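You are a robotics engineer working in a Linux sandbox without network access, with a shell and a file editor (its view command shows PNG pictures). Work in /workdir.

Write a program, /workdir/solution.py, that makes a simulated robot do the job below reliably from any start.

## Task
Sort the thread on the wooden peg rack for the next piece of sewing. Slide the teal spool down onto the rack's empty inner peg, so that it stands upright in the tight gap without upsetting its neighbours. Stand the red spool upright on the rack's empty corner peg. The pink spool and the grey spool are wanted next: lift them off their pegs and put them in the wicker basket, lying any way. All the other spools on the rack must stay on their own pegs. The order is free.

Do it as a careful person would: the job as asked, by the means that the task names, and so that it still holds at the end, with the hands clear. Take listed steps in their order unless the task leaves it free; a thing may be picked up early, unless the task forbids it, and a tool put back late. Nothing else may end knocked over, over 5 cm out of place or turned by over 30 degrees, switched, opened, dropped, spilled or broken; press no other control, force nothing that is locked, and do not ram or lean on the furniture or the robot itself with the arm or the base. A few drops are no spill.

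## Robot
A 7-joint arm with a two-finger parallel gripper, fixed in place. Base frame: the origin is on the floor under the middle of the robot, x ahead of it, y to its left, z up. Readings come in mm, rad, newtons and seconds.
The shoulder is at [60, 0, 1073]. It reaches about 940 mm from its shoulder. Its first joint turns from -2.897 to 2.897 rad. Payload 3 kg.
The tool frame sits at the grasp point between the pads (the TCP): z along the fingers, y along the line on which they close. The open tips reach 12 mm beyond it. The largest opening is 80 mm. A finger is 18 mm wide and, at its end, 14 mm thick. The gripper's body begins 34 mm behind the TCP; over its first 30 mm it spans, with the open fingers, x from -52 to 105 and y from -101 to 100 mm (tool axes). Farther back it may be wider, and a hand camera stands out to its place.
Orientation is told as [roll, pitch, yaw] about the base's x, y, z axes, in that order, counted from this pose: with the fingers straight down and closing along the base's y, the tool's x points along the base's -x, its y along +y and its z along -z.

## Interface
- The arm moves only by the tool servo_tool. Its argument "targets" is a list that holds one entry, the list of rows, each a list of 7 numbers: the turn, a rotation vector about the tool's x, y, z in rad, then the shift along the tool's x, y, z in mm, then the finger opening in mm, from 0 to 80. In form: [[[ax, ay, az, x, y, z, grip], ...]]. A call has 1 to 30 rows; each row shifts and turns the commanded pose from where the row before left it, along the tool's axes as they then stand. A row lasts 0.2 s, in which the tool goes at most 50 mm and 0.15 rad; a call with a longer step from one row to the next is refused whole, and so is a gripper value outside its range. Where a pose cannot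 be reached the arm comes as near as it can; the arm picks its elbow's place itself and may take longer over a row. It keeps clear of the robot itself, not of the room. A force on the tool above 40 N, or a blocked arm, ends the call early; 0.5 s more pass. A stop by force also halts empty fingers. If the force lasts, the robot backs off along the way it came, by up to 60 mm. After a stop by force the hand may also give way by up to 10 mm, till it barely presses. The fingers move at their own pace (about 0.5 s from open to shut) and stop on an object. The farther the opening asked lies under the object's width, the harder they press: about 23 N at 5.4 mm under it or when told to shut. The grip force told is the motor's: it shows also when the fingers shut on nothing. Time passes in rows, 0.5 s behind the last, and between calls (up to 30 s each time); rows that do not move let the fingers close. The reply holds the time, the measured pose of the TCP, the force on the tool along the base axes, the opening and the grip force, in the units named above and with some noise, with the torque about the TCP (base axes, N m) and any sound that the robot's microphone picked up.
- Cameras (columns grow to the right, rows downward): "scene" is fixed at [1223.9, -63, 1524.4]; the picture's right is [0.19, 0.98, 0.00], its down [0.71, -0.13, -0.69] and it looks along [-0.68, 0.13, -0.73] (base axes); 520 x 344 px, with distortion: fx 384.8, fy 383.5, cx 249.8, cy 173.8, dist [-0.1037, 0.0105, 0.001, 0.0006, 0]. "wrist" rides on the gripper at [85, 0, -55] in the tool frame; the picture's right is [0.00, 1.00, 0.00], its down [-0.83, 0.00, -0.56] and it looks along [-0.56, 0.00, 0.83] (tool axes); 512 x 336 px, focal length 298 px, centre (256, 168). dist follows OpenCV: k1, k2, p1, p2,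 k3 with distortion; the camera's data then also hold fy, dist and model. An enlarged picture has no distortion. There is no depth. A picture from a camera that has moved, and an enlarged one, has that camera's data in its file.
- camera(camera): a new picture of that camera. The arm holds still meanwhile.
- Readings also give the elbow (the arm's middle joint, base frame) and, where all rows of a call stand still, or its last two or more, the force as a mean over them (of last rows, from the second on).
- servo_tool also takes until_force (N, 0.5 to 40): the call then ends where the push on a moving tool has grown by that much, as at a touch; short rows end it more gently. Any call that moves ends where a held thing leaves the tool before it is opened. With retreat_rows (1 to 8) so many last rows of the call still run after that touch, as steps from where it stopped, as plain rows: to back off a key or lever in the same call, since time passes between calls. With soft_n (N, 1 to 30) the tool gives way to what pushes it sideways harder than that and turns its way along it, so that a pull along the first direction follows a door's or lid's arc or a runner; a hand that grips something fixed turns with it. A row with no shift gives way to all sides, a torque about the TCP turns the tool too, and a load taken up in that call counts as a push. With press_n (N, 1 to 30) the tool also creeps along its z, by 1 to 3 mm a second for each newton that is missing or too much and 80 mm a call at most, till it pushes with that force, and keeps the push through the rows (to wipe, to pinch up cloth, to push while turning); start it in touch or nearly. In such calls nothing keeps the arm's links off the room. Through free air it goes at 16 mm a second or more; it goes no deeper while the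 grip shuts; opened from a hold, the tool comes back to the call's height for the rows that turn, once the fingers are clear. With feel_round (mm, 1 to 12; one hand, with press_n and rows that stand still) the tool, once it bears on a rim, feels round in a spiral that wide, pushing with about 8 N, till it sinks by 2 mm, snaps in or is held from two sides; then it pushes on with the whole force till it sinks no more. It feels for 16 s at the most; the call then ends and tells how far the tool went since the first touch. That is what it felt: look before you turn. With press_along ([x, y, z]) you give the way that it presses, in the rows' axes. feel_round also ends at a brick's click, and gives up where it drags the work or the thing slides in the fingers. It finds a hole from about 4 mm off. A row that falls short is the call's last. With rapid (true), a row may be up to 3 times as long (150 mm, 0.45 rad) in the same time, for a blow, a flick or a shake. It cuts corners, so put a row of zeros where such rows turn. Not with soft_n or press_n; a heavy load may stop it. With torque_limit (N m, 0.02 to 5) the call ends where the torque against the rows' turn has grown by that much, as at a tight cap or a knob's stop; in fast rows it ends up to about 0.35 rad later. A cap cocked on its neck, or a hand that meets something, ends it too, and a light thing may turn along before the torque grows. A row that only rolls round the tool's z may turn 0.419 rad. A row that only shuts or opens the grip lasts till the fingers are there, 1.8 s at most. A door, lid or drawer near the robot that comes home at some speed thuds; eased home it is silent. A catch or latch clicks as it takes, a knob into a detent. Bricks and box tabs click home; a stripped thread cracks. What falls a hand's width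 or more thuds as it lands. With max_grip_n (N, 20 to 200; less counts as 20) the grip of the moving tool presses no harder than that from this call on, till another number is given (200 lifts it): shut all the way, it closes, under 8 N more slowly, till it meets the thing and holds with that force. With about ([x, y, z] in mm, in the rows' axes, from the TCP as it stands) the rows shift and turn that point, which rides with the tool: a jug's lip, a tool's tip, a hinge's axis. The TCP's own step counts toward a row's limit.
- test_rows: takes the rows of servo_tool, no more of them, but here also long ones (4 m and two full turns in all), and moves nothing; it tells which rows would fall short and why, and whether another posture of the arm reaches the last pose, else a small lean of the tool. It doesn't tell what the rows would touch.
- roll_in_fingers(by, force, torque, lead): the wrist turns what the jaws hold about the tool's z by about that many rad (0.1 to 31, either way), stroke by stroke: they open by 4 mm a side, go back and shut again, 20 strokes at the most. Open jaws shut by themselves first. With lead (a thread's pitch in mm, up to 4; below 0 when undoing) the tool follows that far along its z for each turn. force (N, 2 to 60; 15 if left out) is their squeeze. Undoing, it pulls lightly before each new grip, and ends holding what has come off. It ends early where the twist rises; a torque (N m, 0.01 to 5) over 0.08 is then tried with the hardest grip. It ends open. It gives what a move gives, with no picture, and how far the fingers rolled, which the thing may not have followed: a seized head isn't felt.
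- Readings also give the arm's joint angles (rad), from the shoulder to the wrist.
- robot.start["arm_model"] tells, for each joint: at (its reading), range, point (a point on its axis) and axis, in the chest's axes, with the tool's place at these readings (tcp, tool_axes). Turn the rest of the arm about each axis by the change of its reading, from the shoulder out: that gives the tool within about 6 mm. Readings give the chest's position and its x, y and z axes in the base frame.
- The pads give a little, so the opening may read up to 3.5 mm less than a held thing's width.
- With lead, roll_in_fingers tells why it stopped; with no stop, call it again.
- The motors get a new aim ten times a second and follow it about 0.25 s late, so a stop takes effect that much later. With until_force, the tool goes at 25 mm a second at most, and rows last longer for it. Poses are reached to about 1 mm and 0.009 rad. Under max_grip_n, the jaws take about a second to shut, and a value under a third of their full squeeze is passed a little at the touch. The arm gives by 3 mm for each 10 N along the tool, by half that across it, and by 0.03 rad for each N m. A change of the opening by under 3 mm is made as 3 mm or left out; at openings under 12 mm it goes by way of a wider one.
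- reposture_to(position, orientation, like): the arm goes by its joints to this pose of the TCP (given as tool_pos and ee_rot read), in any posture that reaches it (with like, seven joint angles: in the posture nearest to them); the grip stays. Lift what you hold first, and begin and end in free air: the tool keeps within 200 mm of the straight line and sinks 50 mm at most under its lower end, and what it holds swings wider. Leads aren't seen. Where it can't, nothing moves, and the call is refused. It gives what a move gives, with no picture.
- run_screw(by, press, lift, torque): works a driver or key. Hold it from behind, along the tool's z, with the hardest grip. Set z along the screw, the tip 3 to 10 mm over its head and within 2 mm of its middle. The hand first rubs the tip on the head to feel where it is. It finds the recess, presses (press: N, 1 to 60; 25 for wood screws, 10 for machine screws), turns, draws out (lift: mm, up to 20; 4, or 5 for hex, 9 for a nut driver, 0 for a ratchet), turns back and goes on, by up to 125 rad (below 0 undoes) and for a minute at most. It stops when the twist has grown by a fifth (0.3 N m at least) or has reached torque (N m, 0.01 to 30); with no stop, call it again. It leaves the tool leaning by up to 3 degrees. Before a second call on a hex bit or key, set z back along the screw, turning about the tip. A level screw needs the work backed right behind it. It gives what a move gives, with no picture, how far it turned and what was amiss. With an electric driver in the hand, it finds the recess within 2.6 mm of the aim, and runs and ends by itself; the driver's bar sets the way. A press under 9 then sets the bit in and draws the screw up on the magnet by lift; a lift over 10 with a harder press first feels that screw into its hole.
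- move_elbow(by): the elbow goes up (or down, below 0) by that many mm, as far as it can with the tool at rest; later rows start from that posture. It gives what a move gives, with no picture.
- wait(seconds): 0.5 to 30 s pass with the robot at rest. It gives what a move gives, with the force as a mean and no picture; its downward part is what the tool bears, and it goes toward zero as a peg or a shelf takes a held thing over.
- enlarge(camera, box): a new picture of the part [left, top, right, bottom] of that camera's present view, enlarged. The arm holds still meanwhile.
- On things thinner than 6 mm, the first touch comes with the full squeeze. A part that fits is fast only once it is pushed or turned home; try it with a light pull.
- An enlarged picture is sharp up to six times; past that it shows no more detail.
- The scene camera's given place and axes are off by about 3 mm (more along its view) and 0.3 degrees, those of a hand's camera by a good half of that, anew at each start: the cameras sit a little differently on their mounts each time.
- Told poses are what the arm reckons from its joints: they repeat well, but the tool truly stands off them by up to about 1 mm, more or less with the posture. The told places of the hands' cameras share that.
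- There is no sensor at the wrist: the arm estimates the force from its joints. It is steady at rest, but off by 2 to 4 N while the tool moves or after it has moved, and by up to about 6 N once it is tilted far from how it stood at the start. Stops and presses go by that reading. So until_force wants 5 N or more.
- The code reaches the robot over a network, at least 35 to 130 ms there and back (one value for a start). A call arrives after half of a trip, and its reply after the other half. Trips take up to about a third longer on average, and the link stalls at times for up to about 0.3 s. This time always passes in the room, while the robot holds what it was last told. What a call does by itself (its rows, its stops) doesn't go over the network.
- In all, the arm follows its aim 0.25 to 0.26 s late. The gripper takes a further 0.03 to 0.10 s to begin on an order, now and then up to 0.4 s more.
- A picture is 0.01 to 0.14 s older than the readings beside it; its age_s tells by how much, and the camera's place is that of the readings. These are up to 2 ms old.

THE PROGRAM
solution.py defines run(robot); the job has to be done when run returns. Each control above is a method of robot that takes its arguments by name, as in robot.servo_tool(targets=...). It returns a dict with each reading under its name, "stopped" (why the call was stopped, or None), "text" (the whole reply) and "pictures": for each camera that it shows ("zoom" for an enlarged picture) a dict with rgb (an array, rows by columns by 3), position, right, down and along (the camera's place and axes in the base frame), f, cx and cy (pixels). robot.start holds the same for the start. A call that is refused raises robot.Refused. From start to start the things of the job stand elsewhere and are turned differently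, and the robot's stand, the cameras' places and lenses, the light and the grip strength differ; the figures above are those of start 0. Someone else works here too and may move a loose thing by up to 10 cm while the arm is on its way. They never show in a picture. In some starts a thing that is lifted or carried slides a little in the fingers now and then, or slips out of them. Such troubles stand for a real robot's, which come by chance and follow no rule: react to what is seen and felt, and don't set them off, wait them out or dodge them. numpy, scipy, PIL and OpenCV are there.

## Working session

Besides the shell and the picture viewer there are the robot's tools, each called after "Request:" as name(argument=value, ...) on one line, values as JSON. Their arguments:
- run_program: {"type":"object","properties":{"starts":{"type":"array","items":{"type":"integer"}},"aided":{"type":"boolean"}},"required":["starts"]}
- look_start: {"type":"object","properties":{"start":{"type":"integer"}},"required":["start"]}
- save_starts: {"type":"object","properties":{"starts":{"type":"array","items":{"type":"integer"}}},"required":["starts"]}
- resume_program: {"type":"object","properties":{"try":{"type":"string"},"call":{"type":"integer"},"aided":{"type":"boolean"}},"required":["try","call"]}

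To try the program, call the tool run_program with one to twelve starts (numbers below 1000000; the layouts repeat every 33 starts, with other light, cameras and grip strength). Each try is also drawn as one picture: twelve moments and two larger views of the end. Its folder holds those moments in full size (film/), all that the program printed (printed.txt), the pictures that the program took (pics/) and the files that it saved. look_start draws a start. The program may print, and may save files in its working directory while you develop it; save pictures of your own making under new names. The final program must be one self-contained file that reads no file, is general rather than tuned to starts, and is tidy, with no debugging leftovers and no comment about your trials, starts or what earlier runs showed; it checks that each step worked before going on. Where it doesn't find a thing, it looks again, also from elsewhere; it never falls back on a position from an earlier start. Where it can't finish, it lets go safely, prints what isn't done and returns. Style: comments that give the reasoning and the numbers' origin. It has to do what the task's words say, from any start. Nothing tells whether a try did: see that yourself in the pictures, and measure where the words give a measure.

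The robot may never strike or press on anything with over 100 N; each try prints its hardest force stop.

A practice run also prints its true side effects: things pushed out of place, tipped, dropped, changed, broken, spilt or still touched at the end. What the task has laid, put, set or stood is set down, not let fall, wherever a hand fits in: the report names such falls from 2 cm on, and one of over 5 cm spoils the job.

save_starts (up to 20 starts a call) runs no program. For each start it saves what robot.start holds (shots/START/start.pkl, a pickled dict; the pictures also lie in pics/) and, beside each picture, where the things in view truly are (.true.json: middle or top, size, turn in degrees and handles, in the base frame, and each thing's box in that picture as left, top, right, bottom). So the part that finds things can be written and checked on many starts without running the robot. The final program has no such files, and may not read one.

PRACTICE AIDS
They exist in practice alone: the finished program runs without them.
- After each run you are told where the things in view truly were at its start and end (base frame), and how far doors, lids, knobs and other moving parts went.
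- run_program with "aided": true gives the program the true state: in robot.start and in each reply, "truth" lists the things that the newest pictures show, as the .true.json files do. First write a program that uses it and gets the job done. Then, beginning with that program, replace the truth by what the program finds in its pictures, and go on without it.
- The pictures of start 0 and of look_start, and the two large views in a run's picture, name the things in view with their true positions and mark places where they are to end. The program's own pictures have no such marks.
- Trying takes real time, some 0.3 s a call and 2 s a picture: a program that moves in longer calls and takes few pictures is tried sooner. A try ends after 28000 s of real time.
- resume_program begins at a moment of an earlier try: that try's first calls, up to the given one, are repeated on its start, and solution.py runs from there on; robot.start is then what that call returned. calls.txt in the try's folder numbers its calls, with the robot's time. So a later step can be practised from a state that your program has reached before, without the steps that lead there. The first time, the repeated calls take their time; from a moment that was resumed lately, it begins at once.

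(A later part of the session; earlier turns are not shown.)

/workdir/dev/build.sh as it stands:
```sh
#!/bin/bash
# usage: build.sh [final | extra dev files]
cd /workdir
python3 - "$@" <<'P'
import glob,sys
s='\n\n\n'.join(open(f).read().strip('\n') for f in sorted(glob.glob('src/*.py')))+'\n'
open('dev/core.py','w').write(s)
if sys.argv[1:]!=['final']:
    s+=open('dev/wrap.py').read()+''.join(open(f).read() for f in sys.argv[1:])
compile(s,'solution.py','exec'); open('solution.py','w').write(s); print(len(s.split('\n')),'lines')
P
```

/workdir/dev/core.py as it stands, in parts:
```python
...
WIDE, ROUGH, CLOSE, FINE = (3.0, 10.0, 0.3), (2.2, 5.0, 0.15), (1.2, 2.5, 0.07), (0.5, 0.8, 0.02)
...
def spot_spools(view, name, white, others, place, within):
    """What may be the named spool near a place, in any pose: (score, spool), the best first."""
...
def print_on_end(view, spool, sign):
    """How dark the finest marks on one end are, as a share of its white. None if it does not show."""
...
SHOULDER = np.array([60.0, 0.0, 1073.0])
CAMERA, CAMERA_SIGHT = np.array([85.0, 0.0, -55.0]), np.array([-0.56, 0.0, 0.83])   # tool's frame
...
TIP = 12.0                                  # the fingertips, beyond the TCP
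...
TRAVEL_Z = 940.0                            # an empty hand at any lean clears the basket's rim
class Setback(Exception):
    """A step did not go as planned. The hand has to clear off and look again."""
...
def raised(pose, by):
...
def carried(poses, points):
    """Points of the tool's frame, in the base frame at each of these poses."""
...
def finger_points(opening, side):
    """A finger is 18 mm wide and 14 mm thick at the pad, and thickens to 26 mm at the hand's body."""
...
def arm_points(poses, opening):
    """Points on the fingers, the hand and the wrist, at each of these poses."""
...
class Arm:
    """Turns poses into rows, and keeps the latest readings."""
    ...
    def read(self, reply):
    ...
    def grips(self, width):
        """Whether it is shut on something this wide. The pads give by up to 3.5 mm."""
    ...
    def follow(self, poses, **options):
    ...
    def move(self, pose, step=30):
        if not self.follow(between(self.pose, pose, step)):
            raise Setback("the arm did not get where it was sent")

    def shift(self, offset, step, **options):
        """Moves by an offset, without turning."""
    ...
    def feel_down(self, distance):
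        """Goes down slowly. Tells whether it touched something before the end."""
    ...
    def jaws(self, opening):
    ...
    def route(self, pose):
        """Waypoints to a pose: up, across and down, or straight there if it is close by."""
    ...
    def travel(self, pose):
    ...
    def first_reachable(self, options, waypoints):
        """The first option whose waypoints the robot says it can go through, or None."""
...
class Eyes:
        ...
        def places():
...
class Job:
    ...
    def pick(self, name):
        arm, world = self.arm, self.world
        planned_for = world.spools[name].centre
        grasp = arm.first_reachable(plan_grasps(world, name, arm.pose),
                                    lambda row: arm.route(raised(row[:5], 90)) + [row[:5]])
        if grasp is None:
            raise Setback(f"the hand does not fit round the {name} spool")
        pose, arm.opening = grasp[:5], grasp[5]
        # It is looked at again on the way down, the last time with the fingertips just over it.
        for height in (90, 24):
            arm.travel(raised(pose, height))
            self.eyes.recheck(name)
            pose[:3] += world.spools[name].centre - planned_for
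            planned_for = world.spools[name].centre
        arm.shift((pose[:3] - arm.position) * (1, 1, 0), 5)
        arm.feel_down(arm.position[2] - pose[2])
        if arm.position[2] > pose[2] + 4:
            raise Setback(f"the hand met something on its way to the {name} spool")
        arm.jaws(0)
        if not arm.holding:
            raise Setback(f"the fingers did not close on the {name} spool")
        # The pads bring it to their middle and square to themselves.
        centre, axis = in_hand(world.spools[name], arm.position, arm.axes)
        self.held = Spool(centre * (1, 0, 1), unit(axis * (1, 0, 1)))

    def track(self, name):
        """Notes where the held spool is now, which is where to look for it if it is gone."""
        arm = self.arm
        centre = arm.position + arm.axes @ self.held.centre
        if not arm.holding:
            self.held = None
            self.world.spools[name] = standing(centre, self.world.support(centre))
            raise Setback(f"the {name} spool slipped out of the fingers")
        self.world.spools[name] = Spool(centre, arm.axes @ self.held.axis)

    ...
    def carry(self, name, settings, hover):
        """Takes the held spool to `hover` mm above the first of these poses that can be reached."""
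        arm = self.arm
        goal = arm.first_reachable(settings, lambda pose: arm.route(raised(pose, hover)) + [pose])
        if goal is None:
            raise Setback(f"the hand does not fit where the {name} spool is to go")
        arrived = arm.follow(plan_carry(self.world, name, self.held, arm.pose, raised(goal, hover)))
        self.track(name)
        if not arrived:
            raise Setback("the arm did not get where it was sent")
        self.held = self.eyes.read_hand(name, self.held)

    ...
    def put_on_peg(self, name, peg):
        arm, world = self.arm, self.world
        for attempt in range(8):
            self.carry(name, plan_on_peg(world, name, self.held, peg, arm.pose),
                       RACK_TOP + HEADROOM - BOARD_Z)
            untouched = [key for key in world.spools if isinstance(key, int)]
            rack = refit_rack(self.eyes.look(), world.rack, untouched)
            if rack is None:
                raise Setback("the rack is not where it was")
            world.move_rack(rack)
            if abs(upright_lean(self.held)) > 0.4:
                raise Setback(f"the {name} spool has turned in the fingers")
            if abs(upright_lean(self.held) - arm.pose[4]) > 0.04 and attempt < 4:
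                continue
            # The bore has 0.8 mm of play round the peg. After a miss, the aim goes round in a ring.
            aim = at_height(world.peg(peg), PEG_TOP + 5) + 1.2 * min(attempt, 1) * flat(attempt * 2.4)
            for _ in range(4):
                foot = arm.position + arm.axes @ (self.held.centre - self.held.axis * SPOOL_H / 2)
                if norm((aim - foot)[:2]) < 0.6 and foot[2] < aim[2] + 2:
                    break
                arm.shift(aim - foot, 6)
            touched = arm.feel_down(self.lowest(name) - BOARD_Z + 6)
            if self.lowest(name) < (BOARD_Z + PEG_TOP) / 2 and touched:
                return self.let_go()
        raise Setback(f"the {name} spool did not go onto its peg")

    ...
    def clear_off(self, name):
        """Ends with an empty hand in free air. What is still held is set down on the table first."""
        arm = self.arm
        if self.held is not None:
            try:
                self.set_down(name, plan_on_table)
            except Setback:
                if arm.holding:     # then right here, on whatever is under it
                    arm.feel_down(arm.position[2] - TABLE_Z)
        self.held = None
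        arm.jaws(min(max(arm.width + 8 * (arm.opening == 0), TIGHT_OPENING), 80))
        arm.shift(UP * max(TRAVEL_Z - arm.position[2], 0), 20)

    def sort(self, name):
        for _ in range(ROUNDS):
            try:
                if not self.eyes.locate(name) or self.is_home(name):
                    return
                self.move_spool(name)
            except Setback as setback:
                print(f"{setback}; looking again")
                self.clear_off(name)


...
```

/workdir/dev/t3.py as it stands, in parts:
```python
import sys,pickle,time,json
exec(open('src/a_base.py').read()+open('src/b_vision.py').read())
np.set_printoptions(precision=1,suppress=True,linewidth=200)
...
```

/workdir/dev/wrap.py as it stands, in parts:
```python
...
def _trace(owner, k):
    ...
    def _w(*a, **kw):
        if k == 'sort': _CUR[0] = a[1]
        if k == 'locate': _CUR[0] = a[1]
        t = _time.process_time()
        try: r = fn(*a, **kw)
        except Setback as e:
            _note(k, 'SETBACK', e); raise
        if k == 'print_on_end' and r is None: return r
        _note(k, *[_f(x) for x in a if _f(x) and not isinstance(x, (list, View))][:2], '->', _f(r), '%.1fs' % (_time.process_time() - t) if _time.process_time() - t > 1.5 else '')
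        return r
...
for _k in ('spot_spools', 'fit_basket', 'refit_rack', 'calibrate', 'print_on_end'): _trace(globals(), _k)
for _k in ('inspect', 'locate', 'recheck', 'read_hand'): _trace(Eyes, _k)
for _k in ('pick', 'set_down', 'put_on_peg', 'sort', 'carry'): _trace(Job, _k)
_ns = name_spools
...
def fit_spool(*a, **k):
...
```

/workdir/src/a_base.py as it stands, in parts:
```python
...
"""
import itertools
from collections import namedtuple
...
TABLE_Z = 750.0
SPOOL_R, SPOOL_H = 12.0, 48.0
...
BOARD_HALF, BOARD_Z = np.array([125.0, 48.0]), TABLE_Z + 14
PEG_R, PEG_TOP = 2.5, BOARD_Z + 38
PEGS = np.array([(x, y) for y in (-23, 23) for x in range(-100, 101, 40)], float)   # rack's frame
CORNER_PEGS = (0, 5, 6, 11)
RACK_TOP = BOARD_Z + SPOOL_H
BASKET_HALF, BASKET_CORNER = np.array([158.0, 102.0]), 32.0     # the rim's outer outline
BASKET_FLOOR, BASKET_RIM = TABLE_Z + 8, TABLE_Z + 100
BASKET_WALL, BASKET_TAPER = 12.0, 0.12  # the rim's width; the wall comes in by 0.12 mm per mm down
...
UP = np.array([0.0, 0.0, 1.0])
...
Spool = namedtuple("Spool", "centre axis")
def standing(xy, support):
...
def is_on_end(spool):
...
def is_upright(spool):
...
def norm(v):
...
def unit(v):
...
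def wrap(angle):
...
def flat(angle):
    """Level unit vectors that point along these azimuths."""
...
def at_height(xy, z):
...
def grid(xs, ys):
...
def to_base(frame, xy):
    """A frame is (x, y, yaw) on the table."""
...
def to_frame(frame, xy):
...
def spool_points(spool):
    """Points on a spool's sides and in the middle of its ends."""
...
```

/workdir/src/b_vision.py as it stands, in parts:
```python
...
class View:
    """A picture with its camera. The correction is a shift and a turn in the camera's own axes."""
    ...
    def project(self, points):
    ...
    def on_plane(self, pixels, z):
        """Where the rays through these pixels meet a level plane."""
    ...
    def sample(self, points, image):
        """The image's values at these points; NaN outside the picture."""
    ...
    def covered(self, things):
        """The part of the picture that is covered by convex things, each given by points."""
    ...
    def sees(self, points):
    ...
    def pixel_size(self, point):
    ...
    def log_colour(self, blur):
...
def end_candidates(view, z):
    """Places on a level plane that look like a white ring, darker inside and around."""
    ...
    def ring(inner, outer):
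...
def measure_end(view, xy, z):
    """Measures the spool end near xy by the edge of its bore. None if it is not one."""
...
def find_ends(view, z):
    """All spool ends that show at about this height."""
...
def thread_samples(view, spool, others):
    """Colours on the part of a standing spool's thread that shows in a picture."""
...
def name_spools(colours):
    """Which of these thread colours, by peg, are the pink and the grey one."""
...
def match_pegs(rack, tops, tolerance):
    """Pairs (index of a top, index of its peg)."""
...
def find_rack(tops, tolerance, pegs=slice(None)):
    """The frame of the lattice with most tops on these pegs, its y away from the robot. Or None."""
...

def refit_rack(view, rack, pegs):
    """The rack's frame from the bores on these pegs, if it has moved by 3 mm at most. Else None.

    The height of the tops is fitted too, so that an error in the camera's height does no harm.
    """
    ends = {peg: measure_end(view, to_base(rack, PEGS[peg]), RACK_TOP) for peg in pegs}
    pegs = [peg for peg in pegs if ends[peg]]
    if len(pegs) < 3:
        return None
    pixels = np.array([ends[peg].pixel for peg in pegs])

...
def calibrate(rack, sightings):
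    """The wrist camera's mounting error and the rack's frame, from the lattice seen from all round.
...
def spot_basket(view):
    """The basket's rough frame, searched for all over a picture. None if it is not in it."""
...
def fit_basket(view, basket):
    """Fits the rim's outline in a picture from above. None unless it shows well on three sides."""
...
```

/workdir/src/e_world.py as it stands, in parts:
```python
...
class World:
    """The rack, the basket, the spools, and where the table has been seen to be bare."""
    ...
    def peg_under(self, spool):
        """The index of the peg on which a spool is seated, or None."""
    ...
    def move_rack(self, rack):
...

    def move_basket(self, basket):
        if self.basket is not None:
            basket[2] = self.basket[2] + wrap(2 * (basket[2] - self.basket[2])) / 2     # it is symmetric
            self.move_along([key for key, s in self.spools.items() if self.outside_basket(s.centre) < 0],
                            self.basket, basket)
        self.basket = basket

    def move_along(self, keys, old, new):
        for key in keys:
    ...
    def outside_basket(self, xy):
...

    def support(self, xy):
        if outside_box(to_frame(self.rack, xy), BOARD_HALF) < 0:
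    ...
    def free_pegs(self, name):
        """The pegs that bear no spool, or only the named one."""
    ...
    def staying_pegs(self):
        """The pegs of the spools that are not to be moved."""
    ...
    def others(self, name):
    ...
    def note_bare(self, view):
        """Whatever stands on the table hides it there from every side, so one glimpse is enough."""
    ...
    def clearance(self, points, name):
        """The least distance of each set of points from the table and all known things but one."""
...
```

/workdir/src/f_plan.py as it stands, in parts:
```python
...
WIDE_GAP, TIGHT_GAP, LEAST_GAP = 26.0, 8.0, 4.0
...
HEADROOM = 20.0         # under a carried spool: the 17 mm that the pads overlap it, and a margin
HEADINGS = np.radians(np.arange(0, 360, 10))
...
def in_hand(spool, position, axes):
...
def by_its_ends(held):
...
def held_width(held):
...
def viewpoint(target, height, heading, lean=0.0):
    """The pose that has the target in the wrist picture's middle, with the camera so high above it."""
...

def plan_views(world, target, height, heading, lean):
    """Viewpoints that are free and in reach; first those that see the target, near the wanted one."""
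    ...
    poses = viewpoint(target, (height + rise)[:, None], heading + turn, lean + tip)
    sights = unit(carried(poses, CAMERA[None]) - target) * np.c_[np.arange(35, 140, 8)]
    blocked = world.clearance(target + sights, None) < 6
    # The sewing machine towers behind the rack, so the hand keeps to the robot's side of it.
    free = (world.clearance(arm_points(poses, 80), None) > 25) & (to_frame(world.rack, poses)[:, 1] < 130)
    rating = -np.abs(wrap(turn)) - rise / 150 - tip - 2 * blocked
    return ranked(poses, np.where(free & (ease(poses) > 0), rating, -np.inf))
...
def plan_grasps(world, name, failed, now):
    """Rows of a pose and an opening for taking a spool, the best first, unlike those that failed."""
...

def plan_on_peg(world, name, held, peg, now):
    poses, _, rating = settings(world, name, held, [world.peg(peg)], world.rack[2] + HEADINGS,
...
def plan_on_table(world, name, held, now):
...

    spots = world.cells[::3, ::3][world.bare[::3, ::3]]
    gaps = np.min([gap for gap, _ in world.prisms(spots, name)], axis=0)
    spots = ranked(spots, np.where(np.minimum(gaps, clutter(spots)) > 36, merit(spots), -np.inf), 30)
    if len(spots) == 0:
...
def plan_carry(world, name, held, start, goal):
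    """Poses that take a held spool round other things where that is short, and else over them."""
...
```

View /workdir/start0/pics/000_scene.png

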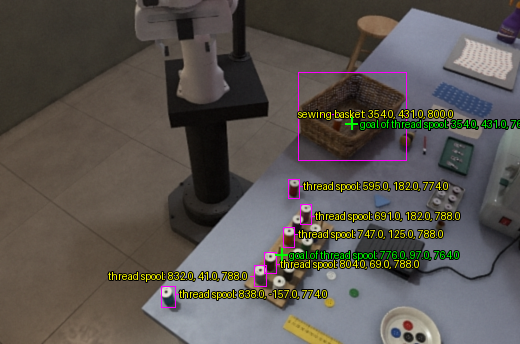

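```bash
cd /workdir && cat > src/g_eyes.py <<'EOF'
# ------------------------------------------------------------------------------------------------
# Looking about
# ------------------------------------------------------------------------------------------------
HAND_BOX = [156, 150, 356, 336]     # the part of the wrist picture that shows a held spool
# Looks at the rack as (spot, height, heading) in its frame: from the front, and from both its ends.
RACK_LOOKS = ((0, -20), 250, -np.pi / 2), ((-55, 0), 170, np.pi), ((55, 0), 170, 0.0)
# Where to look for a spool, in the rack's frame: in front of the rack, on it, beside and behind it.
SEARCH_SPOTS = np.array([(-130, -130), (130, -130), (0, 0), (260, 0), (-260, 0), (-130, 140),
                         (130, 140), (-390, -190), (-450, 100), (300, -200), (-600, -130)], float)
# Outline scores: a spool in the clear has 0.5 to 0.7, a half hidden one about 0.35.
HINT, SURE = 0.27, 0.36
PRINTED = 0.12      # the label's print is about 0.3 darker than the end, a plain end's grain 0.04


class Eyes:
    """Moves the wrist camera about and keeps the world up to date with what it sees."""

    def __init__(self, robot, arm, world):
        self.robot, self.arm, self.world = robot, arm, world
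        self.correction = np.zeros(6)
        self.white = None       # a spool's end, as the wrist camera sees it

    def look(self, box=None):
        arm = self.arm
        if box is None:
            picture = self.robot.camera(camera="wrist")["pictures"]["wrist"]
        else:
            picture = self.robot.enlarge(camera="wrist", box=box)["pictures"]["zoom"]
        view = View(picture, self.correction)
        view.hidden = view.covered(arm.position + finger_points(arm.width, side) @ arm.axes.T
                                   for side in (-1, 1))
        if self.world.table_colour is not None and box is None:
            self.world.note_bare(view)
        return view

    def zoom(self, view, point):
        """An enlarged picture of the part of the present view around a point."""
        half = np.minimum(45 / view.pixel_size(point) * np.array([1, 0.66]), view.size / 2)
        middle = np.clip(view.project(point), half, view.size - half)
        return self.look(np.r_[middle - half, middle + half].astype(int).tolist())

    def look_at(self, target, height, heading, lean=0.0):
        """A picture from about this height and heading. None if the hand gets nowhere near."""
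        pose = self.arm.first_reachable(plan_views(self.world, target, height, heading, lean),
                                        self.arm.route)
        if pose is None:
            return None
        self.arm.travel(pose)
        return self.look()

    def rough_frames(self, last, spot):
        """Where a large thing may be: its last frame, then wherever `spot` finds it in wide pictures.

        These are the scene picture, and wrist pictures from high up on an arc round the robot.
        """
        def views():
            yield View(self.robot.camera(camera="scene")["pictures"]["scene"])
            for bearing in np.radians([25, 50, 75, 100, 0, -25, -50]):
                target = at_height(SHOULDER + 650 * flat(bearing), TABLE_Z)
                self.arm.travel(viewpoint(target, 420, bearing + np.pi))
                yield self.look()

        return (frame for frame in itertools.chain([last], map(spot, views())) if frame is not None)

    # ---- the rack

    def sight_rack(self, rack, spot, height, heading):
        """A picture of the rack, the spool ends in it, and their places."""
        target = at_height(to_base(rack, spot), RACK_TOP)
        self.arm.travel(viewpoint(target, height, rack[2] + heading))
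        view = self.look()
        ends = find_ends(view, RACK_TOP)
        return view, ends, view.on_plane([end.pixel for end in ends], RACK_TOP)

    def survey_rack(self):
        """Finds the rack, calibrates the wrist camera on it, and tells its spools apart."""
        for attempt, rack in enumerate(self.rough_frames(None, spot_rack)):
            sightings = []
            for spot, height, heading in RACK_LOOKS:
                # Each further attempt looks from somewhat to one side.
                view, ends, tops = self.sight_rack(rack, spot, height, heading + 0.3 * np.sin(2 * attempt))
                rack = rack if sightings else find_rack(tops, 3)
                pairs = [] if rack is None else match_pegs(rack, tops, 6)
                if len(pairs) < 4:
                    break
                sightings.append((view, {peg: ends[i] for i, peg in pairs}))
            if len(sightings) == len(RACK_LOOKS) and self.read_rack(rack, sightings):
                return
        raise Setback("no rack with a pink and a grey spool and the two empty pegs is to be seen")

    def read_rack(self, rack, sightings):
        """Tells whether the rack is as the task describes it."""
        world, (front, front_ends) = self.world, sightings[0]
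        self.correction, world.rack = calibrate(rack, sightings)
        self.white = np.median([end.white for end in front_ends.values()], axis=0)
        spools = {peg: standing(world.peg(peg), BOARD_Z) for _, ends in sightings for peg in ends}
        colours = {}
        for peg, spool in spools.items():
            samples = np.vstack([thread_samples(view, spool, spools.values()) for view, _ in sightings])
            if len(samples):
                colours[peg] = 100 * np.median(samples, axis=0) / self.white
        names = name_spools(colours)
        world.spools = {names.get(peg, peg): spool for peg, spool in spools.items()}
        empty = world.free_pegs(None)
        if len(names) != 2 or len(empty) != 2 or len(empty & CORNER_PEGS) != 1:
            return False
        strip = at_height(to_base(world.rack, grid(range(-150, 151, 10), (-70, -90, -110))), TABLE_Z)
        world.table_colour = np.nanmedian(front.sample(strip, front.log_colour(1.0)), axis=0)
        for view, _ in sightings:
            world.note_bare(view)
        return True

    def follow_rack(self):
        """Finds the rack again, in case it has been moved."""
        taken = sorted(set(range(len(PEGS))) - self.world.free_pegs(None))
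        for rough in self.rough_frames(self.world.rack, spot_rack):
            for _ in range(2):
                rack = find_rack(self.sight_rack(rough, *RACK_LOOKS[0])[2], 3, taken)
                if rack is None:
                    break
                if norm(rack[:2] - rough[:2]) < 30:     # so all of it was in the picture
                    return self.world.move_rack(rack)
                rough = rack
        raise Setback("the rack is not to be seen")

    # ---- the basket

    def sight_basket(self):
        """The basket's frame, and the picture from above in which it was measured."""
        yaw = self.world.rack[2]
        for basket in self.rough_frames(self.world.basket, spot_basket):
            for _ in range(3):
                # From the robot's side and across the basket, so that it lies lengthwise in the
                # picture. The lean makes the camera look nearly straight down, on the rim's outline.
                heading = yaw - np.pi / 2 + wrap(2 * (basket[2] - yaw)) / 2
                self.arm.travel(viewpoint(at_height(basket, BASKET_RIM), 320, heading, np.radians(22)))
                view = self.look()
                rough = spot_basket(view)
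                if rough is None:
                    break
                fitted = fit_basket(view, rough)
                if fitted is not None and norm(fitted[:2] - basket[:2]) < 50:
                    return fitted, view
                basket = rough
        raise Setback("the basket is not to be seen")

    def survey_basket(self):
        """Finds the basket and the spools that stand in it."""
        world, top = self.world, BASKET_FLOOR + SPOOL_H
        world.basket, view = self.sight_basket()
        for number, end in enumerate(find_ends(view, top)):
            spool = standing(view.on_plane(end.pixel, top), BASKET_FLOOR)
            # Gaps in the wicker are round and dark too, but the cane is not white.
            if world.outside_basket(spool.centre) < -25 and min(end.white / self.white) > 0.5:
                world.spools["basket", number] = spool

    def follow_basket(self):
        """Finds the basket again, in case it has been moved."""
        basket, _ = self.sight_basket()
        self.world.move_basket(basket)

    def check_basket(self, name):
        """Makes sure from above the basket, by the spools in it, that it is still in its place."""
        world, view = self.world, self.look()
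        view.hidden |= view.covered([spool_points(world.spools[name])])
        tops = {key: spool.centre + UP * SPOOL_H / 2 for key, spool in world.spools.items()
                if isinstance(key, tuple)}
        due = [key for key, top in tops.items() if view.sees(top + SPOOL_R * flat(HEADINGS)).all()
               and world.clearance(sight_line(top, view.position), name) > 10]
        if due and not any(self.standing_near(view, world.spools[key]) for key in due):
            raise Setback("the basket is not where it was")

    # ---- the spools that are to be sorted

    def standing_near(self, view, spool):
        """A spool on its end within 4 mm of this one, placed exactly by its bore. None if none shows."""
        top = spool.centre[2] + SPOOL_H / 2
        end = measure_end(view, spool.centre[:2], top)
        return end and Spool(at_height(view.on_plane(end.pixel, top), spool.centre[2]),
                             UP * np.sign(spool.axis[2]))

    def settled(self, view, guess):
        """A spool that stands on the table or in the basket where it was guessed to, or None."""
        support = self.world.support(guess.centre)
        # A guess is better across the line of sight than along it.
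        xy = view.on_plane(view.project(guess.centre + UP * SPOOL_H / 2), support + SPOOL_H)
        spool = Spool(standing(xy, support).centre, guess.axis)
        if abs(guess.axis[2]) > 0.95 and norm(spool.centre - guess.centre) < 10:
            return self.standing_near(view, spool)
        return None

    def seated(self, name, view, place):
        """The spool, if it sits on a peg near this place that no other spool has."""
        world = self.world
        for peg in world.free_pegs(name):
            if norm(world.peg(peg) - place[:2]) < 60:
                spool = self.standing_near(view, standing(world.peg(peg), BOARD_Z))
                if spool and world.peg_under(spool) == peg:
                    return spool
        return None

    def with_label(self, name, spool, views):
        """Turns a spool's axis to the labelled end, which each view may or may not show."""
        evidence = 0
        for view in views:
            fitted, quality = self.fit(name, [view], spool, (CLOSE, FINE))
            for sign in (-1, 1):
                dark = print_on_end(view, fitted, sign) if quality > HINT else None
                evidence += 0 if dark is None else sign * np.clip(dark - PRINTED, -0.08, 0.16)
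        return Spool(spool.centre, spool.axis * (-1 if evidence < 0 else 1))

    def fit(self, name, views, spool, stages, *penalty):
        return fit_spool(views, name, self.white, self.world.others(name), spool, stages, *penalty)

    def guesses(self, name, view, place, within):
        """The two likeliest poses of the spool near a place in a picture."""
        found = spot_spools(view, name, self.white, self.world.others(name), place, within)
        return [spool for quality, spool in found if quality > HINT][:2]

    def inspect(self, name, expected):
        """Looks closely for the spool near where it is expected. None if it is not there."""
        view = self.look_at(expected.centre, 150, self.arm.pose[3])
        if view is None:
            return None
        spool = self.seated(name, view, expected.centre)
        if spool:
            return spool
        spool = self.settled(view, expected)
        guesses = [] if spool else self.guesses(name, view, expected.centre, 130)
        spool = spool or (guesses and self.settled(view, guesses[0]))
        if spool:
            return self.with_label(name, spool, [self.zoom(view, spool.centre)])
        # Any other pose takes more views: low ones onto both its ends, which also show the label.
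        for guess in guesses:
            views, zooms = [view], []
            for turn in (0, np.pi):
                heading = np.arctan2(guess.axis[1], guess.axis[0]) + turn
                more = self.look_at(guess.centre, 120, heading, np.radians(-12))
                if more:
                    views.append(more)
                    zooms.append(self.zoom(more, guess.centre))
            spool, quality = self.fit(name, views, guess, (WIDE, ROUGH, CLOSE))
            if quality > SURE and len(views) > 1:
                return self.with_label(name, spool, zooms)
        return None

    def locate(self, name):
        """Finds a spool: where it was last known to be, and else all round the rack and the basket."""
        world = self.world
        last = world.spools.pop(name, None)
        spots = np.vstack([to_base(world.rack, SEARCH_SPOTS), world.basket[:2]])
        if last:
            spots = np.vstack([last.centre[:2], spots[np.argsort(norm(spots - last.centre[:2]))]])

        def guesses():
            if last:
                yield last
            # Looks from the side show what was hidden from the front, or seen only from above.
            for turn, spot in itertools.product(np.radians([-90, 180, 0]), at_height(spots, TABLE_Z)):
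                view = self.look_at(spot, 280, world.rack[2] + turn)
                if view:
                    yield from self.guesses(name, view, spot, 260)

        for guess in guesses():
            spool = self.inspect(name, guess)
            if spool:
                world.spools[name] = spool
                return True
        return False

    def recheck(self, name):
        """Makes sure from where the hand is that the spool is still in its place."""
        spool, view = self.world.spools[name], self.look()

        def strayed(centres, axes):
            return 0.01 * (((centres - spool.centre)[:, 2] / 2) ** 2 + (norm(axes - spool.axis) / 0.08) ** 2)

        seen = is_on_end(spool) and self.standing_near(view, spool)
        if not seen:
            seen, quality = self.fit(name, [view], spool, (CLOSE, CLOSE), strayed)
            if quality < HINT or norm(seen.centre - spool.centre) > 5:
                raise Setback(f"the {name} spool is not where it was")
        self.world.spools[name] = Spool(at_height(seen.centre, spool.centre[2]), spool.axis)

    def read_hand(self, name, held):
        """The held spool's pose in the tool's frame, from a close picture."""
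        arm, view = self.arm, self.look(HAND_BOX)
        guess = Spool(arm.position + arm.axes @ held.centre, arm.axes @ held.axis)
        along = np.clip((arm.position + arm.axes[:, 2] * TIP / 3 - guess.centre) @ guess.axis, -20, 20)
        pinched = guess.centre + along * guess.axis

        def unlikely(centres, axes):
            # One picture tells depth poorly. But the pads keep the spool in their middle and square
            # to them, so it mostly can only slide down, or swing round the place where it is pinched.
            now = in_hand(Spool(centres, axes), arm.position, arm.axes)
            sideways = norm((centres + along * axes - pinched)[:, :2])
            return (0.005 * ((now.centre[:, 1] / 2) ** 2 + (now.axis[:, 1] / 0.02) ** 2)
                    + 0.01 * np.log1p((sideways / 1.5) ** 2)
                    + 0.005 * np.log1p((norm(axes - guess.axis) / 0.04) ** 2))

        spool, quality = self.fit(name, [view], guess, (ROUGH, CLOSE, FINE), unlikely)
        return in_hand(spool, arm.position, arm.axes) if quality > HINT else held
EOF
cat > src/h_job.py <<'EOF'
# ------------------------------------------------------------------------------------------------
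# The job
# ------------------------------------------------------------------------------------------------
ROUNDS = 12     # of finding and moving one spool; a single fall can take three of them
PASSES = 3      # over all four spools; the last one only looks, if all is well


class Job:
    def __init__(self, robot):
        self.robot, self.arm, self.world = robot, Arm(robot), World()
        self.eyes = Eyes(robot, self.arm, self.world)
        self.goals = {}     # the peg for each spool, or None for the basket
        self.held = None    # in the tool's frame
        self.failed = []    # the poses of grasps that came to nothing
        self.done = set()   # the spools that were in their place when last looked for

    def survey(self):
        self.eyes.survey_rack()
        empty = self.world.free_pegs(None)
        self.goals = {"teal": min(empty - CORNER_PEGS), "red": min(empty & CORNER_PEGS),
                      "pink": None, "grey": None}
        self.eyes.survey_basket()
        self.eyes.locate("red")     # so that the hand keeps off it while it sees to the teal one

    def is_home(self, name):
        spool = self.world.spools[name]
        if self.goals[name] is None:
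            return self.world.outside_basket(spool.centre) < -BASKET_WALL and spool.centre[2] < BASKET_RIM
        return self.world.peg_under(spool) == self.goals[name]

    def pick(self, name):
        arm, world = self.arm, self.world
        planned_for = world.spools[name].centre
        grasp = arm.first_reachable(plan_grasps(world, name, self.failed, arm.pose),
                                    lambda row: arm.route(raised(row[:5], 90)) + [row[:5]])
        if grasp is None:
            raise Setback(f"the hand does not fit round the {name} spool")
        pose, arm.opening = grasp[:5], grasp[5]
        self.failed.append(pose)        # until it has worked
        # It is looked at again on the way down, the last time with the fingertips just over it.
        for height in (90, 24):
            arm.travel(raised(pose, height))
            self.eyes.recheck(name)
            pose[:3] += world.spools[name].centre - planned_for
            planned_for = world.spools[name].centre
        arm.shift((pose[:3] - arm.position) * (1, 1, 0), 5)
        arm.feel_down(arm.position[2] - pose[2])
        if arm.position[2] > pose[2] + 4:
            raise Setback(f"the hand met something on its way to the {name} spool")
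        arm.jaws(0)
        # The pads bring it to their middle and square to themselves.
        spool = in_hand(world.spools[name], arm.position, arm.axes)
        held = Spool(spool.centre * (1, 0, 1),
                     unit(spool.axis * ((0, 1, 0) if by_its_ends(spool) else (1, 0, 1))))
        if not arm.grips(held_width(held)):
            raise Setback(f"the fingers did not close on the {name} spool")
        self.held = held
        self.failed.pop()

    def track(self, name):
        """Notes where the held spool is now, which is where to look for it if it is gone."""
        arm = self.arm
        centre = arm.position + arm.axes @ self.held.centre
        if not arm.grips(held_width(self.held)):
            self.held = None
            self.world.spools[name] = standing(centre, self.world.support(centre))
            raise Setback(f"the {name} spool slipped out of the fingers")
        self.world.spools[name] = Spool(centre, arm.axes @ self.held.axis)

    def lowest(self, name):
        self.track(name)
        return spool_points(self.world.spools[name])[:, 2].min()

    def carry(self, name, plan, hover):
        """Takes the held spool to `hover` mm above a planned pose; anew if it turns in the fingers."""
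        arm = self.arm
        for _ in range(4):
            planned_for = self.held
            goal = arm.first_reachable(plan(self.world, name, self.held, arm.pose),
                                       lambda pose: arm.route(raised(pose, hover)) + [pose])
            if goal is None:
                raise Setback(f"the hand does not fit where the {name} spool is to go")
            arrived = arm.follow(plan_carry(self.world, name, self.held, arm.pose, raised(goal, hover)))
            self.track(name)
            if not arrived:
                raise Setback("the arm did not get where it was sent")
            if not by_its_ends(self.held):      # which would be hidden behind the fingers
                self.held = self.eyes.read_hand(name, self.held)
                self.track(name)
            if norm(self.held.axis - planned_for.axis) < 0.04:      # what the play in its bore allows
                return

    def let_go(self):
        self.arm.jaws(min(self.arm.width + TIGHT_GAP, 80))
        self.held = None
        self.arm.shift(UP * 60, 10)

    def lower(self, name):
        """Lowers the held spool till the table or the basket bears it, and lets go of it."""
        support = self.world.support(self.world.spools[name].centre)
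        self.arm.feel_down(self.lowest(name) - support + 8)
        if self.lowest(name) > support + 18:
            raise Setback(f"the {name} spool met something on its way down")
        self.let_go()

    def put_on_table(self, name):
        self.carry(name, plan_on_table, HEADROOM)
        self.lower(name)

    def put_in_basket(self, name):
        self.carry(name, plan_in_basket, BASKET_RIM + HEADROOM - BASKET_FLOOR)
        self.eyes.check_basket(name)
        self.lower(name)

    def put_on_peg(self, name):
        arm, world, peg = self.arm, self.world, self.goals[name]
        for attempt in range(8):
            self.carry(name, functools.partial(plan_on_peg, peg), RACK_TOP + HEADROOM - BOARD_Z)
            rack = refit_rack(self.eyes.look(), world.rack, world.staying_pegs())
            if rack is None:
                raise Setback("the rack is not where it was")
            world.move_rack(rack)
            # The bore has 0.8 mm of play round the peg. After a miss, the aim goes round in a ring.
            aim = at_height(world.peg(peg), PEG_TOP + 5) + 1.2 * min(attempt, 1) * flat(attempt * 2.4)
            for _ in range(4):
                foot = arm.position + arm.axes @ (self.held.centre - self.held.axis * SPOOL_H / 2)
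                if norm((aim - foot)[:2]) < 0.6 and foot[2] < aim[2] + 2:
                    break
                arm.shift(aim - foot, 6)
            touched = arm.feel_down(self.lowest(name) - BOARD_Z + 6)
            if self.lowest(name) < (BOARD_Z + PEG_TOP) / 2 and touched:
                return self.let_go()
        raise Setback(f"the {name} spool did not go onto its peg")

    def move_spool(self, name):
        """Takes a spool to its place if it stands upright, and else one step nearer to that."""
        spool = self.world.spools[name]
        if self.goals[name] is None:        # either end will do as its top: the one that is handier
            handier = UP + 0.3 * unit(at_height(SHOULDER - spool.centre, 0))
            spool = self.world.spools[name] = Spool(spool.centre, spool.axis * np.sign(spool.axis @ handier))
        self.pick(name)
        if not is_upright(spool):
            self.put_on_table(name)
        elif self.goals[name] is None:
            self.put_in_basket(name)
        else:
            self.put_on_peg(name)

    def clear_off(self, name):
        """Ends with an empty hand in free air. What is still held is set down on the table first."""
        arm = self.arm
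        if self.held is not None:
            try:
                self.put_on_table(name)
            except (Setback, self.robot.Refused):
                if self.held is not None:       # then right here, on whatever is under it
                    arm.feel_down(arm.position[2] - TABLE_Z)
        if arm.opening == 0:
            self.let_go()
        arm.shift(UP * max(TRAVEL_Z - arm.position[2], 0), 20)

    def sort(self, name):
        """Brings one spool to its place. Tells whether there was anything to do about it."""
        self.done.discard(name)
        for attempt in range(ROUNDS):
            try:
                if attempt > 0:
                    self.eyes.follow_basket()
                    self.eyes.follow_rack()
                if not self.eyes.locate(name):
                    print(f"the {name} spool is nowhere to be seen")
                    break
                if self.is_home(name):
                    self.done.add(name)
                    return attempt > 0
                self.move_spool(name)
            except (Setback, self.robot.Refused) as setback:
                print(f"{setback}; looking again")
                self.clear_off(name)
        return True


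def run(robot):
    job = Job(robot)
    try:
        job.survey()
        for _ in range(PASSES):
            if not any([job.sort(name) for name in job.goals]):
                break
    except (Setback, robot.Refused) as setback:
        print(setback)
    job.clear_off(None)
    left = [name for name in ("teal", "red", "pink", "grey") if name not in job.done]
    print(f"Not done: the spools {', '.join(left)}." if left else "All four spools are in their places.")
EOF
python3 - <<'EOF'
import re
def sub(f,a,b):
    s=open(f).read(); assert s.count(a)==1,(f,a,s.count(a)); open(f,'w').write(s.replace(a,b))
sub('src/a_base.py','import itertools','import functools\nimport itertools')
sub('src/a_base.py','CORNER_PEGS = (0, 5, 6, 11)','CORNER_PEGS = {0, 5, 6, 11}')
sub('src/b_vision.py','def refit_rack(','''def spot_rack(view):
    """The rack's rough frame, searched for all over a picture. None if it is not in it."""
    return find_rack(end_candidates(view, RACK_TOP), 5)


def refit_rack(''')
sub('src/f_plan.py','def plan_on_peg(world, name, held, peg, now):','def plan_on_peg(peg, world, name, held, now):')
sub('src/f_plan.py','''def plan_views(world''','''def sight_line(target, camera):
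    """Points from just off a spool at the target toward the camera, up to above the basket's rim."""
    return target + unit(camera - target) * np.c_[np.arange(35, 140, 8)]


def plan_views(world''')
sub('src/f_plan.py','''    sights = unit(carried(poses, CAMERA[None]) - target) * np.c_[np.arange(35, 140, 8)]
    blocked = world.clearance(target + sights, None) < 6
    # The sewing machine towers behind the rack, so the hand keeps to the robot's side of it.
    free = (world.clearance(arm_points(poses, 80), None) > 25) & (to_frame(world.rack, poses)[:, 1] < 130)
''','''    blocked = world.clearance(sight_line(target, carried(poses, CAMERA[None])), None) < 6
    free = (world.clearance(arm_points(poses, 80), None) > 25) & world.in_front(poses)
''')
sub('src/f_plan.py','''    spots = world.cells[::3, ::3][world.bare[::3, ::3]]
''','''    spots = world.cells[::3, ::3][world.bare[::3, ::3]]
    spots = spots[world.in_front(spots)]
''')
sub('src/e_world.py','''    def support(self, xy):''','''    def in_front(self, places):
        """Whether a hand at these places keeps off the sewing machine, which towers behind the rack."""
        return to_frame(self.rack, places)[..., 1] < 130

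    def support(self, xy):''')
sub('src/e_world.py','''    def move_basket(self, basket):
        if self.basket is not None:
            basket[2] = self.basket[2] + wrap(2 * (basket[2] - self.basket[2])) / 2     # it is symmetric
            self.move_along([key for key, s in self.spools.items() if self.outside_basket(s.centre) < 0],
                            self.basket, basket)
        self.basket = basket
''','''    def move_basket(self, basket):
        basket[2] = self.basket[2] + wrap(2 * (basket[2] - self.basket[2])) / 2     # it is symmetric
        # Less is within the error of the rim's fit, while the spools in it are known better.
        if norm(to_base(basket, BASKET_HALF) - to_base(self.basket, BASKET_HALF)) > 6:
            self.move_along([key for key, s in self.spools.items() if self.outside_basket(s.centre) < 0],
                            self.basket, basket)
            self.basket = basket
''')
sub('dev/wrap.py',"('pick', 'set_down', 'put_on_peg', 'sort', 'carry')","('pick', 'lower', 'put_on_peg', 'sort', 'carry')")
sub('dev/wrap.py',"('inspect', 'locate', 'recheck', 'read_hand')","('inspect', 'locate', 'recheck', 'read_hand', 'check_basket', 'standing_near')")
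sub('dev/wrap.py',"if k == 'print_on_end' and r is None: return r","if k == 'print_on_end' and r is None or k == 'standing_near' and _sys._getframe(1).f_code.co_name in ('seated', 'recheck', 'settled'): return r")
EOF
dev/build.sh
```

```text
1740 lines
```

```bash
cd /workdir && python3 - <<'EOF'
def sub(f,a,b):
    s=open(f).read(); assert s.count(a)==1,(f,a,s.count(a)); open(f,'w').write(s.replace(a,b))
sub('src/h_job.py','''        support = self.world.support(self.world.spools[name].centre)
        self.arm.feel_down(self.lowest(name) - support + 8)
        if self.lowest(name) > support + 18:
            raise Setback(f"the {name} spool met something on its way down")
        self.let_go()
''','''        spools = self.world.spools
        support = self.world.support(spools[name].centre)
        self.arm.feel_down(self.lowest(name) - support + 8)
        gap = self.lowest(name) - support       # as reckoned: it may have slid in the fingers
        if gap > 18:
            raise Setback(f"the {name} spool met something on its way down")
        self.let_go()
        spools[name] = Spool(spools[name].centre - UP * gap, spools[name].axis)
''')
EOF
dev/build.sh
```

```text
1743 lines
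```

Request:
run_program(starts=[3,7,8], aided=true)

```text
start 3: the program ran to its end; ended at 778 s after 578 calls; force stops 0; side effects: none; picture: runs/015_start3/film.png
truly, at the start (base frame, mm): thread spool middle [426.0, 414.0, 774.0], turned -6.0 degrees; front free rack peg top [430.0, 517.0, 764.0], turned 0.0 degrees; thread spool middle [365.0, 425.0, 774.0], turned -13.0 degrees; back free rack peg top [310.0, 563.0, 764.0], turned 0.0 degrees; thread spool middle [310.0, 517.0, 788.0], turned -120.0 degrees; sewing basket middle [20.0, 480.0, 800.0], turned 0.0 degrees; thread spool middle [510.0, 517.0, 788.0], turned 80.0 degrees; thread spool middle [390.0, 517.0, 788.0], turned -40.0 degrees; thread spool middle [470.0, 517.0, 788.0], turned 40.0 degrees; thread spool middle [40.0, 465.0, 782.0], turned -43.0 degrees; thread spool middle [350.0, 517.0, 788.0], turned -80.0 degrees; thread spool middle [350.0, 563.0, 788.0], turned 40.0 degrees; thread spool middle [-30.0, 492.0, 782.0], turned -90.0 degrees; thread spool middle [390.0, 563.0, 788.0], turned 80.0 degrees; tailors chalk middle [134.0, 658.0, 753.0], turned 25.0 degrees; thread spool middle [430.0, 563.0, 788.0], turned 120.0 degrees
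truly, at the end (base frame, mm): thread spool middle [430.0, 516.0, 788.0], turned 95.0 degrees; front free rack peg top [430.0, 517.0, 764.0], turned 0.0 degrees; thread spool middle [311.0, 563.0, 788.0], turned 22.0 degrees; back free rack peg top [310.0, 563.0, 764.0], turned 0.0 degrees; thread spool middle [-7.0, 431.0, 782.0], turned -26.0 degrees; sewing basket middle [20.0, 480.0, 800.0], turned 0.0 degrees; thread spool middle [33.0, 529.0, 782.0], turned 129.0 degrees; thread spool middle [391.0, 517.0, 788.0], turned -40.0 degrees; thread spool middle [470.0, 517.0, 788.0], turned 40.0 degrees; thread spool middle [40.0, 465.0, 782.0], turned -43.0 degrees; thread spool middle [-30.0, 492.0, 782.0], turned -90.0 degrees; tailors chalk middle [134.0, 658.0, 753.0], turned 25.0 degrees; stubby screwdriver middle [-160.0, 638.0, 766.0], turned 172.0 degrees; lint brush middle [-156.0, 690.0, 753.0], turned 14.0 degrees; bobbin middle [62.0, 781.0, 760.0], turned 155.0 degrees; empty bobbin middle [24.0, 784.0, 760.0], turned 124.0 degrees
truly, parts that move: speed pedal turns from 0 (shut) to 8 (open) degrees: -0 at the start, -0 to -0 on the way, -0 at the end
the pink spool slipped out of the fingers; looking again
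the pink spool slipped out of the fingers; looking again
the pink spool slipped out of the fingers; looking again
the hand does not fit where the pink spool is to go; looking again
All four spools are in their places.

start 7: the program ran to its end; ended at 240 s after 156 calls; force stops 0; side effects: none; picture: runs/015_start7/film.png
truly, at the start (base frame, mm): thread spool middle [459.0, 432.0, 774.0], turned 126.0 degrees; thread spool middle [495.0, 506.0, 774.0], turned -70.0 degrees; back free rack peg top [260.0, 613.0, 764.0], turned 0.0 degrees; thread spool middle [260.0, 567.0, 788.0], turned -120.0 degrees; sewing basket middle [11.0, 515.0, 800.0], turned 3.0 degrees; thread spool middle [460.0, 567.0, 788.0], turned 80.0 degrees; thread spool middle [340.0, 567.0, 788.0], turned -40.0 degrees; thread spool middle [420.0, 567.0, 788.0], turned 40.0 degrees; thread spool middle [-39.0, 525.0, 782.0], turned -87.0 degrees; thread spool middle [32.0, 501.0, 782.0], turned -40.0 degrees
truly, at the end (base frame, mm): thread spool middle [380.0, 568.0, 788.0], turned 77.0 degrees; thread spool middle [261.0, 613.0, 788.0], turned -91.0 degrees; thread spool middle [19.0, 563.0, 782.0], turned 114.0 degrees; sewing basket middle [11.0, 515.0, 800.0], turned 3.0 degrees; thread spool middle [-17.0, 466.0, 782.0], turned 133.0 degrees; thread spool middle [340.0, 567.0, 788.0], turned -40.0 degrees; thread spool middle [420.0, 567.0, 788.0], turned 40.0 degrees; thread spool middle [-39.0, 525.0, 782.0], turned -87.0 degrees; thread spool middle [32.0, 501.0, 782.0], turned -40.0 degrees; tailors chalk middle [84.0, 708.0, 753.0], turned 25.0 degrees; stubby screwdriver middle [-210.0, 688.0, 766.0], turned 172.0 degrees; thread spool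 middle [300.0, 567.0, 788.0], turned -80.0 degrees; lint brush middle [-206.0, 740.0, 753.0], turned 14.0 degrees; thread spool middle [300.0, 613.0, 788.0], turned 40.0 degrees; bobbin middle [12.0, 831.0, 760.0], turned 155.0 degrees; empty bobbin middle [-26.0, 834.0, 760.0], turned 124.0 degrees
truly, parts that move: speed pedal turns from 0 (shut) to 8 (open) degrees: -0 at the start, -0 to -0 on the way, -0 at the end
All four spools are in their places.

start 8: the program ran to its end; ended at 234 s after 151 calls; force stops 0; side effects: none; picture: runs/015_start8/film.png
truly, at the start (base frame, mm): thread spool middle [723.0, -7.0, 774.0], turned 36.0 degrees; front free rack peg top [705.0, 168.0, 764.0], turned -45.0 degrees; thread spool middle [684.0, 38.0, 774.0], turned 49.0 degrees; back free rack peg top [653.0, 285.0, 764.0], turned -45.0 degrees; thread spool middle [620.0, 253.0, 788.0], turned -165.0 degrees; sewing basket middle [334.0, 448.0, 800.0], turned 145.0 degrees; thread spool middle [762.0, 111.0, 788.0], turned 35.0 degrees; thread spool middle [677.0, 196.0, 788.0], turned -85.0 degrees; thread spool middle [733.0, 140.0, 788.0], turned -5.0 degrees; thread spool middle [326.0, 472.0, 782.0], turned 102.0 degrees; thread spool middle [368.0, 410.0, 782.0], turned 55.0 degrees
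truly, at the end (base frame, mm): thread spool middle [705.0, 169.0, 788.0], turned 46.0 degrees; front free rack peg top [705.0, 168.0, 764.0], turned -45.0 degrees; thread spool middle [653.0, 286.0, 788.0], turned 99.0 degrees; back free rack peg top [653.0, 285.0, 764.0], turned -45.0 degrees; thread spool middle [298.0, 413.0, 782.0], turned 155.0 degrees; sewing basket middle [334.0, 448.0, 800.0], turned 145.0 degrees; thread spool middle [383.0, 467.0, 782.0], turned 172.0 degrees; thread spool middle [677.0, 196.0, 788.0], turned -85.0 degrees; thread spool middle [734.0, 140.0, 788.0], turned -5.0 degrees; thread spool middle [368.0, 410.0, 782.0], turned 55.0 degrees; thread spool middle [326.0, 472.0, 782.0], turned 102.0 degrees; stubby screwdriver middle [373.0, 670.0, 766.0], turned 127.0 degrees; tailors chalk middle [595.0, 477.0, 753.0], turned -20.0 degrees; lint brush middle [413.0, 704.0, 753.0], turned -31.0 degrees; empty bobbin middle [606.0, 644.0, 760.0], turned 79.0 degrees; empty bobbin middle [581.0, 673.0, 760.0], turned 48.0 degrees
truly, parts that move: speed pedal turns from 0 (shut) to 8 (open) degrees: -0 at the start, -0 to -0 on the way, -0 at the end
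All four spools are in their places.
```

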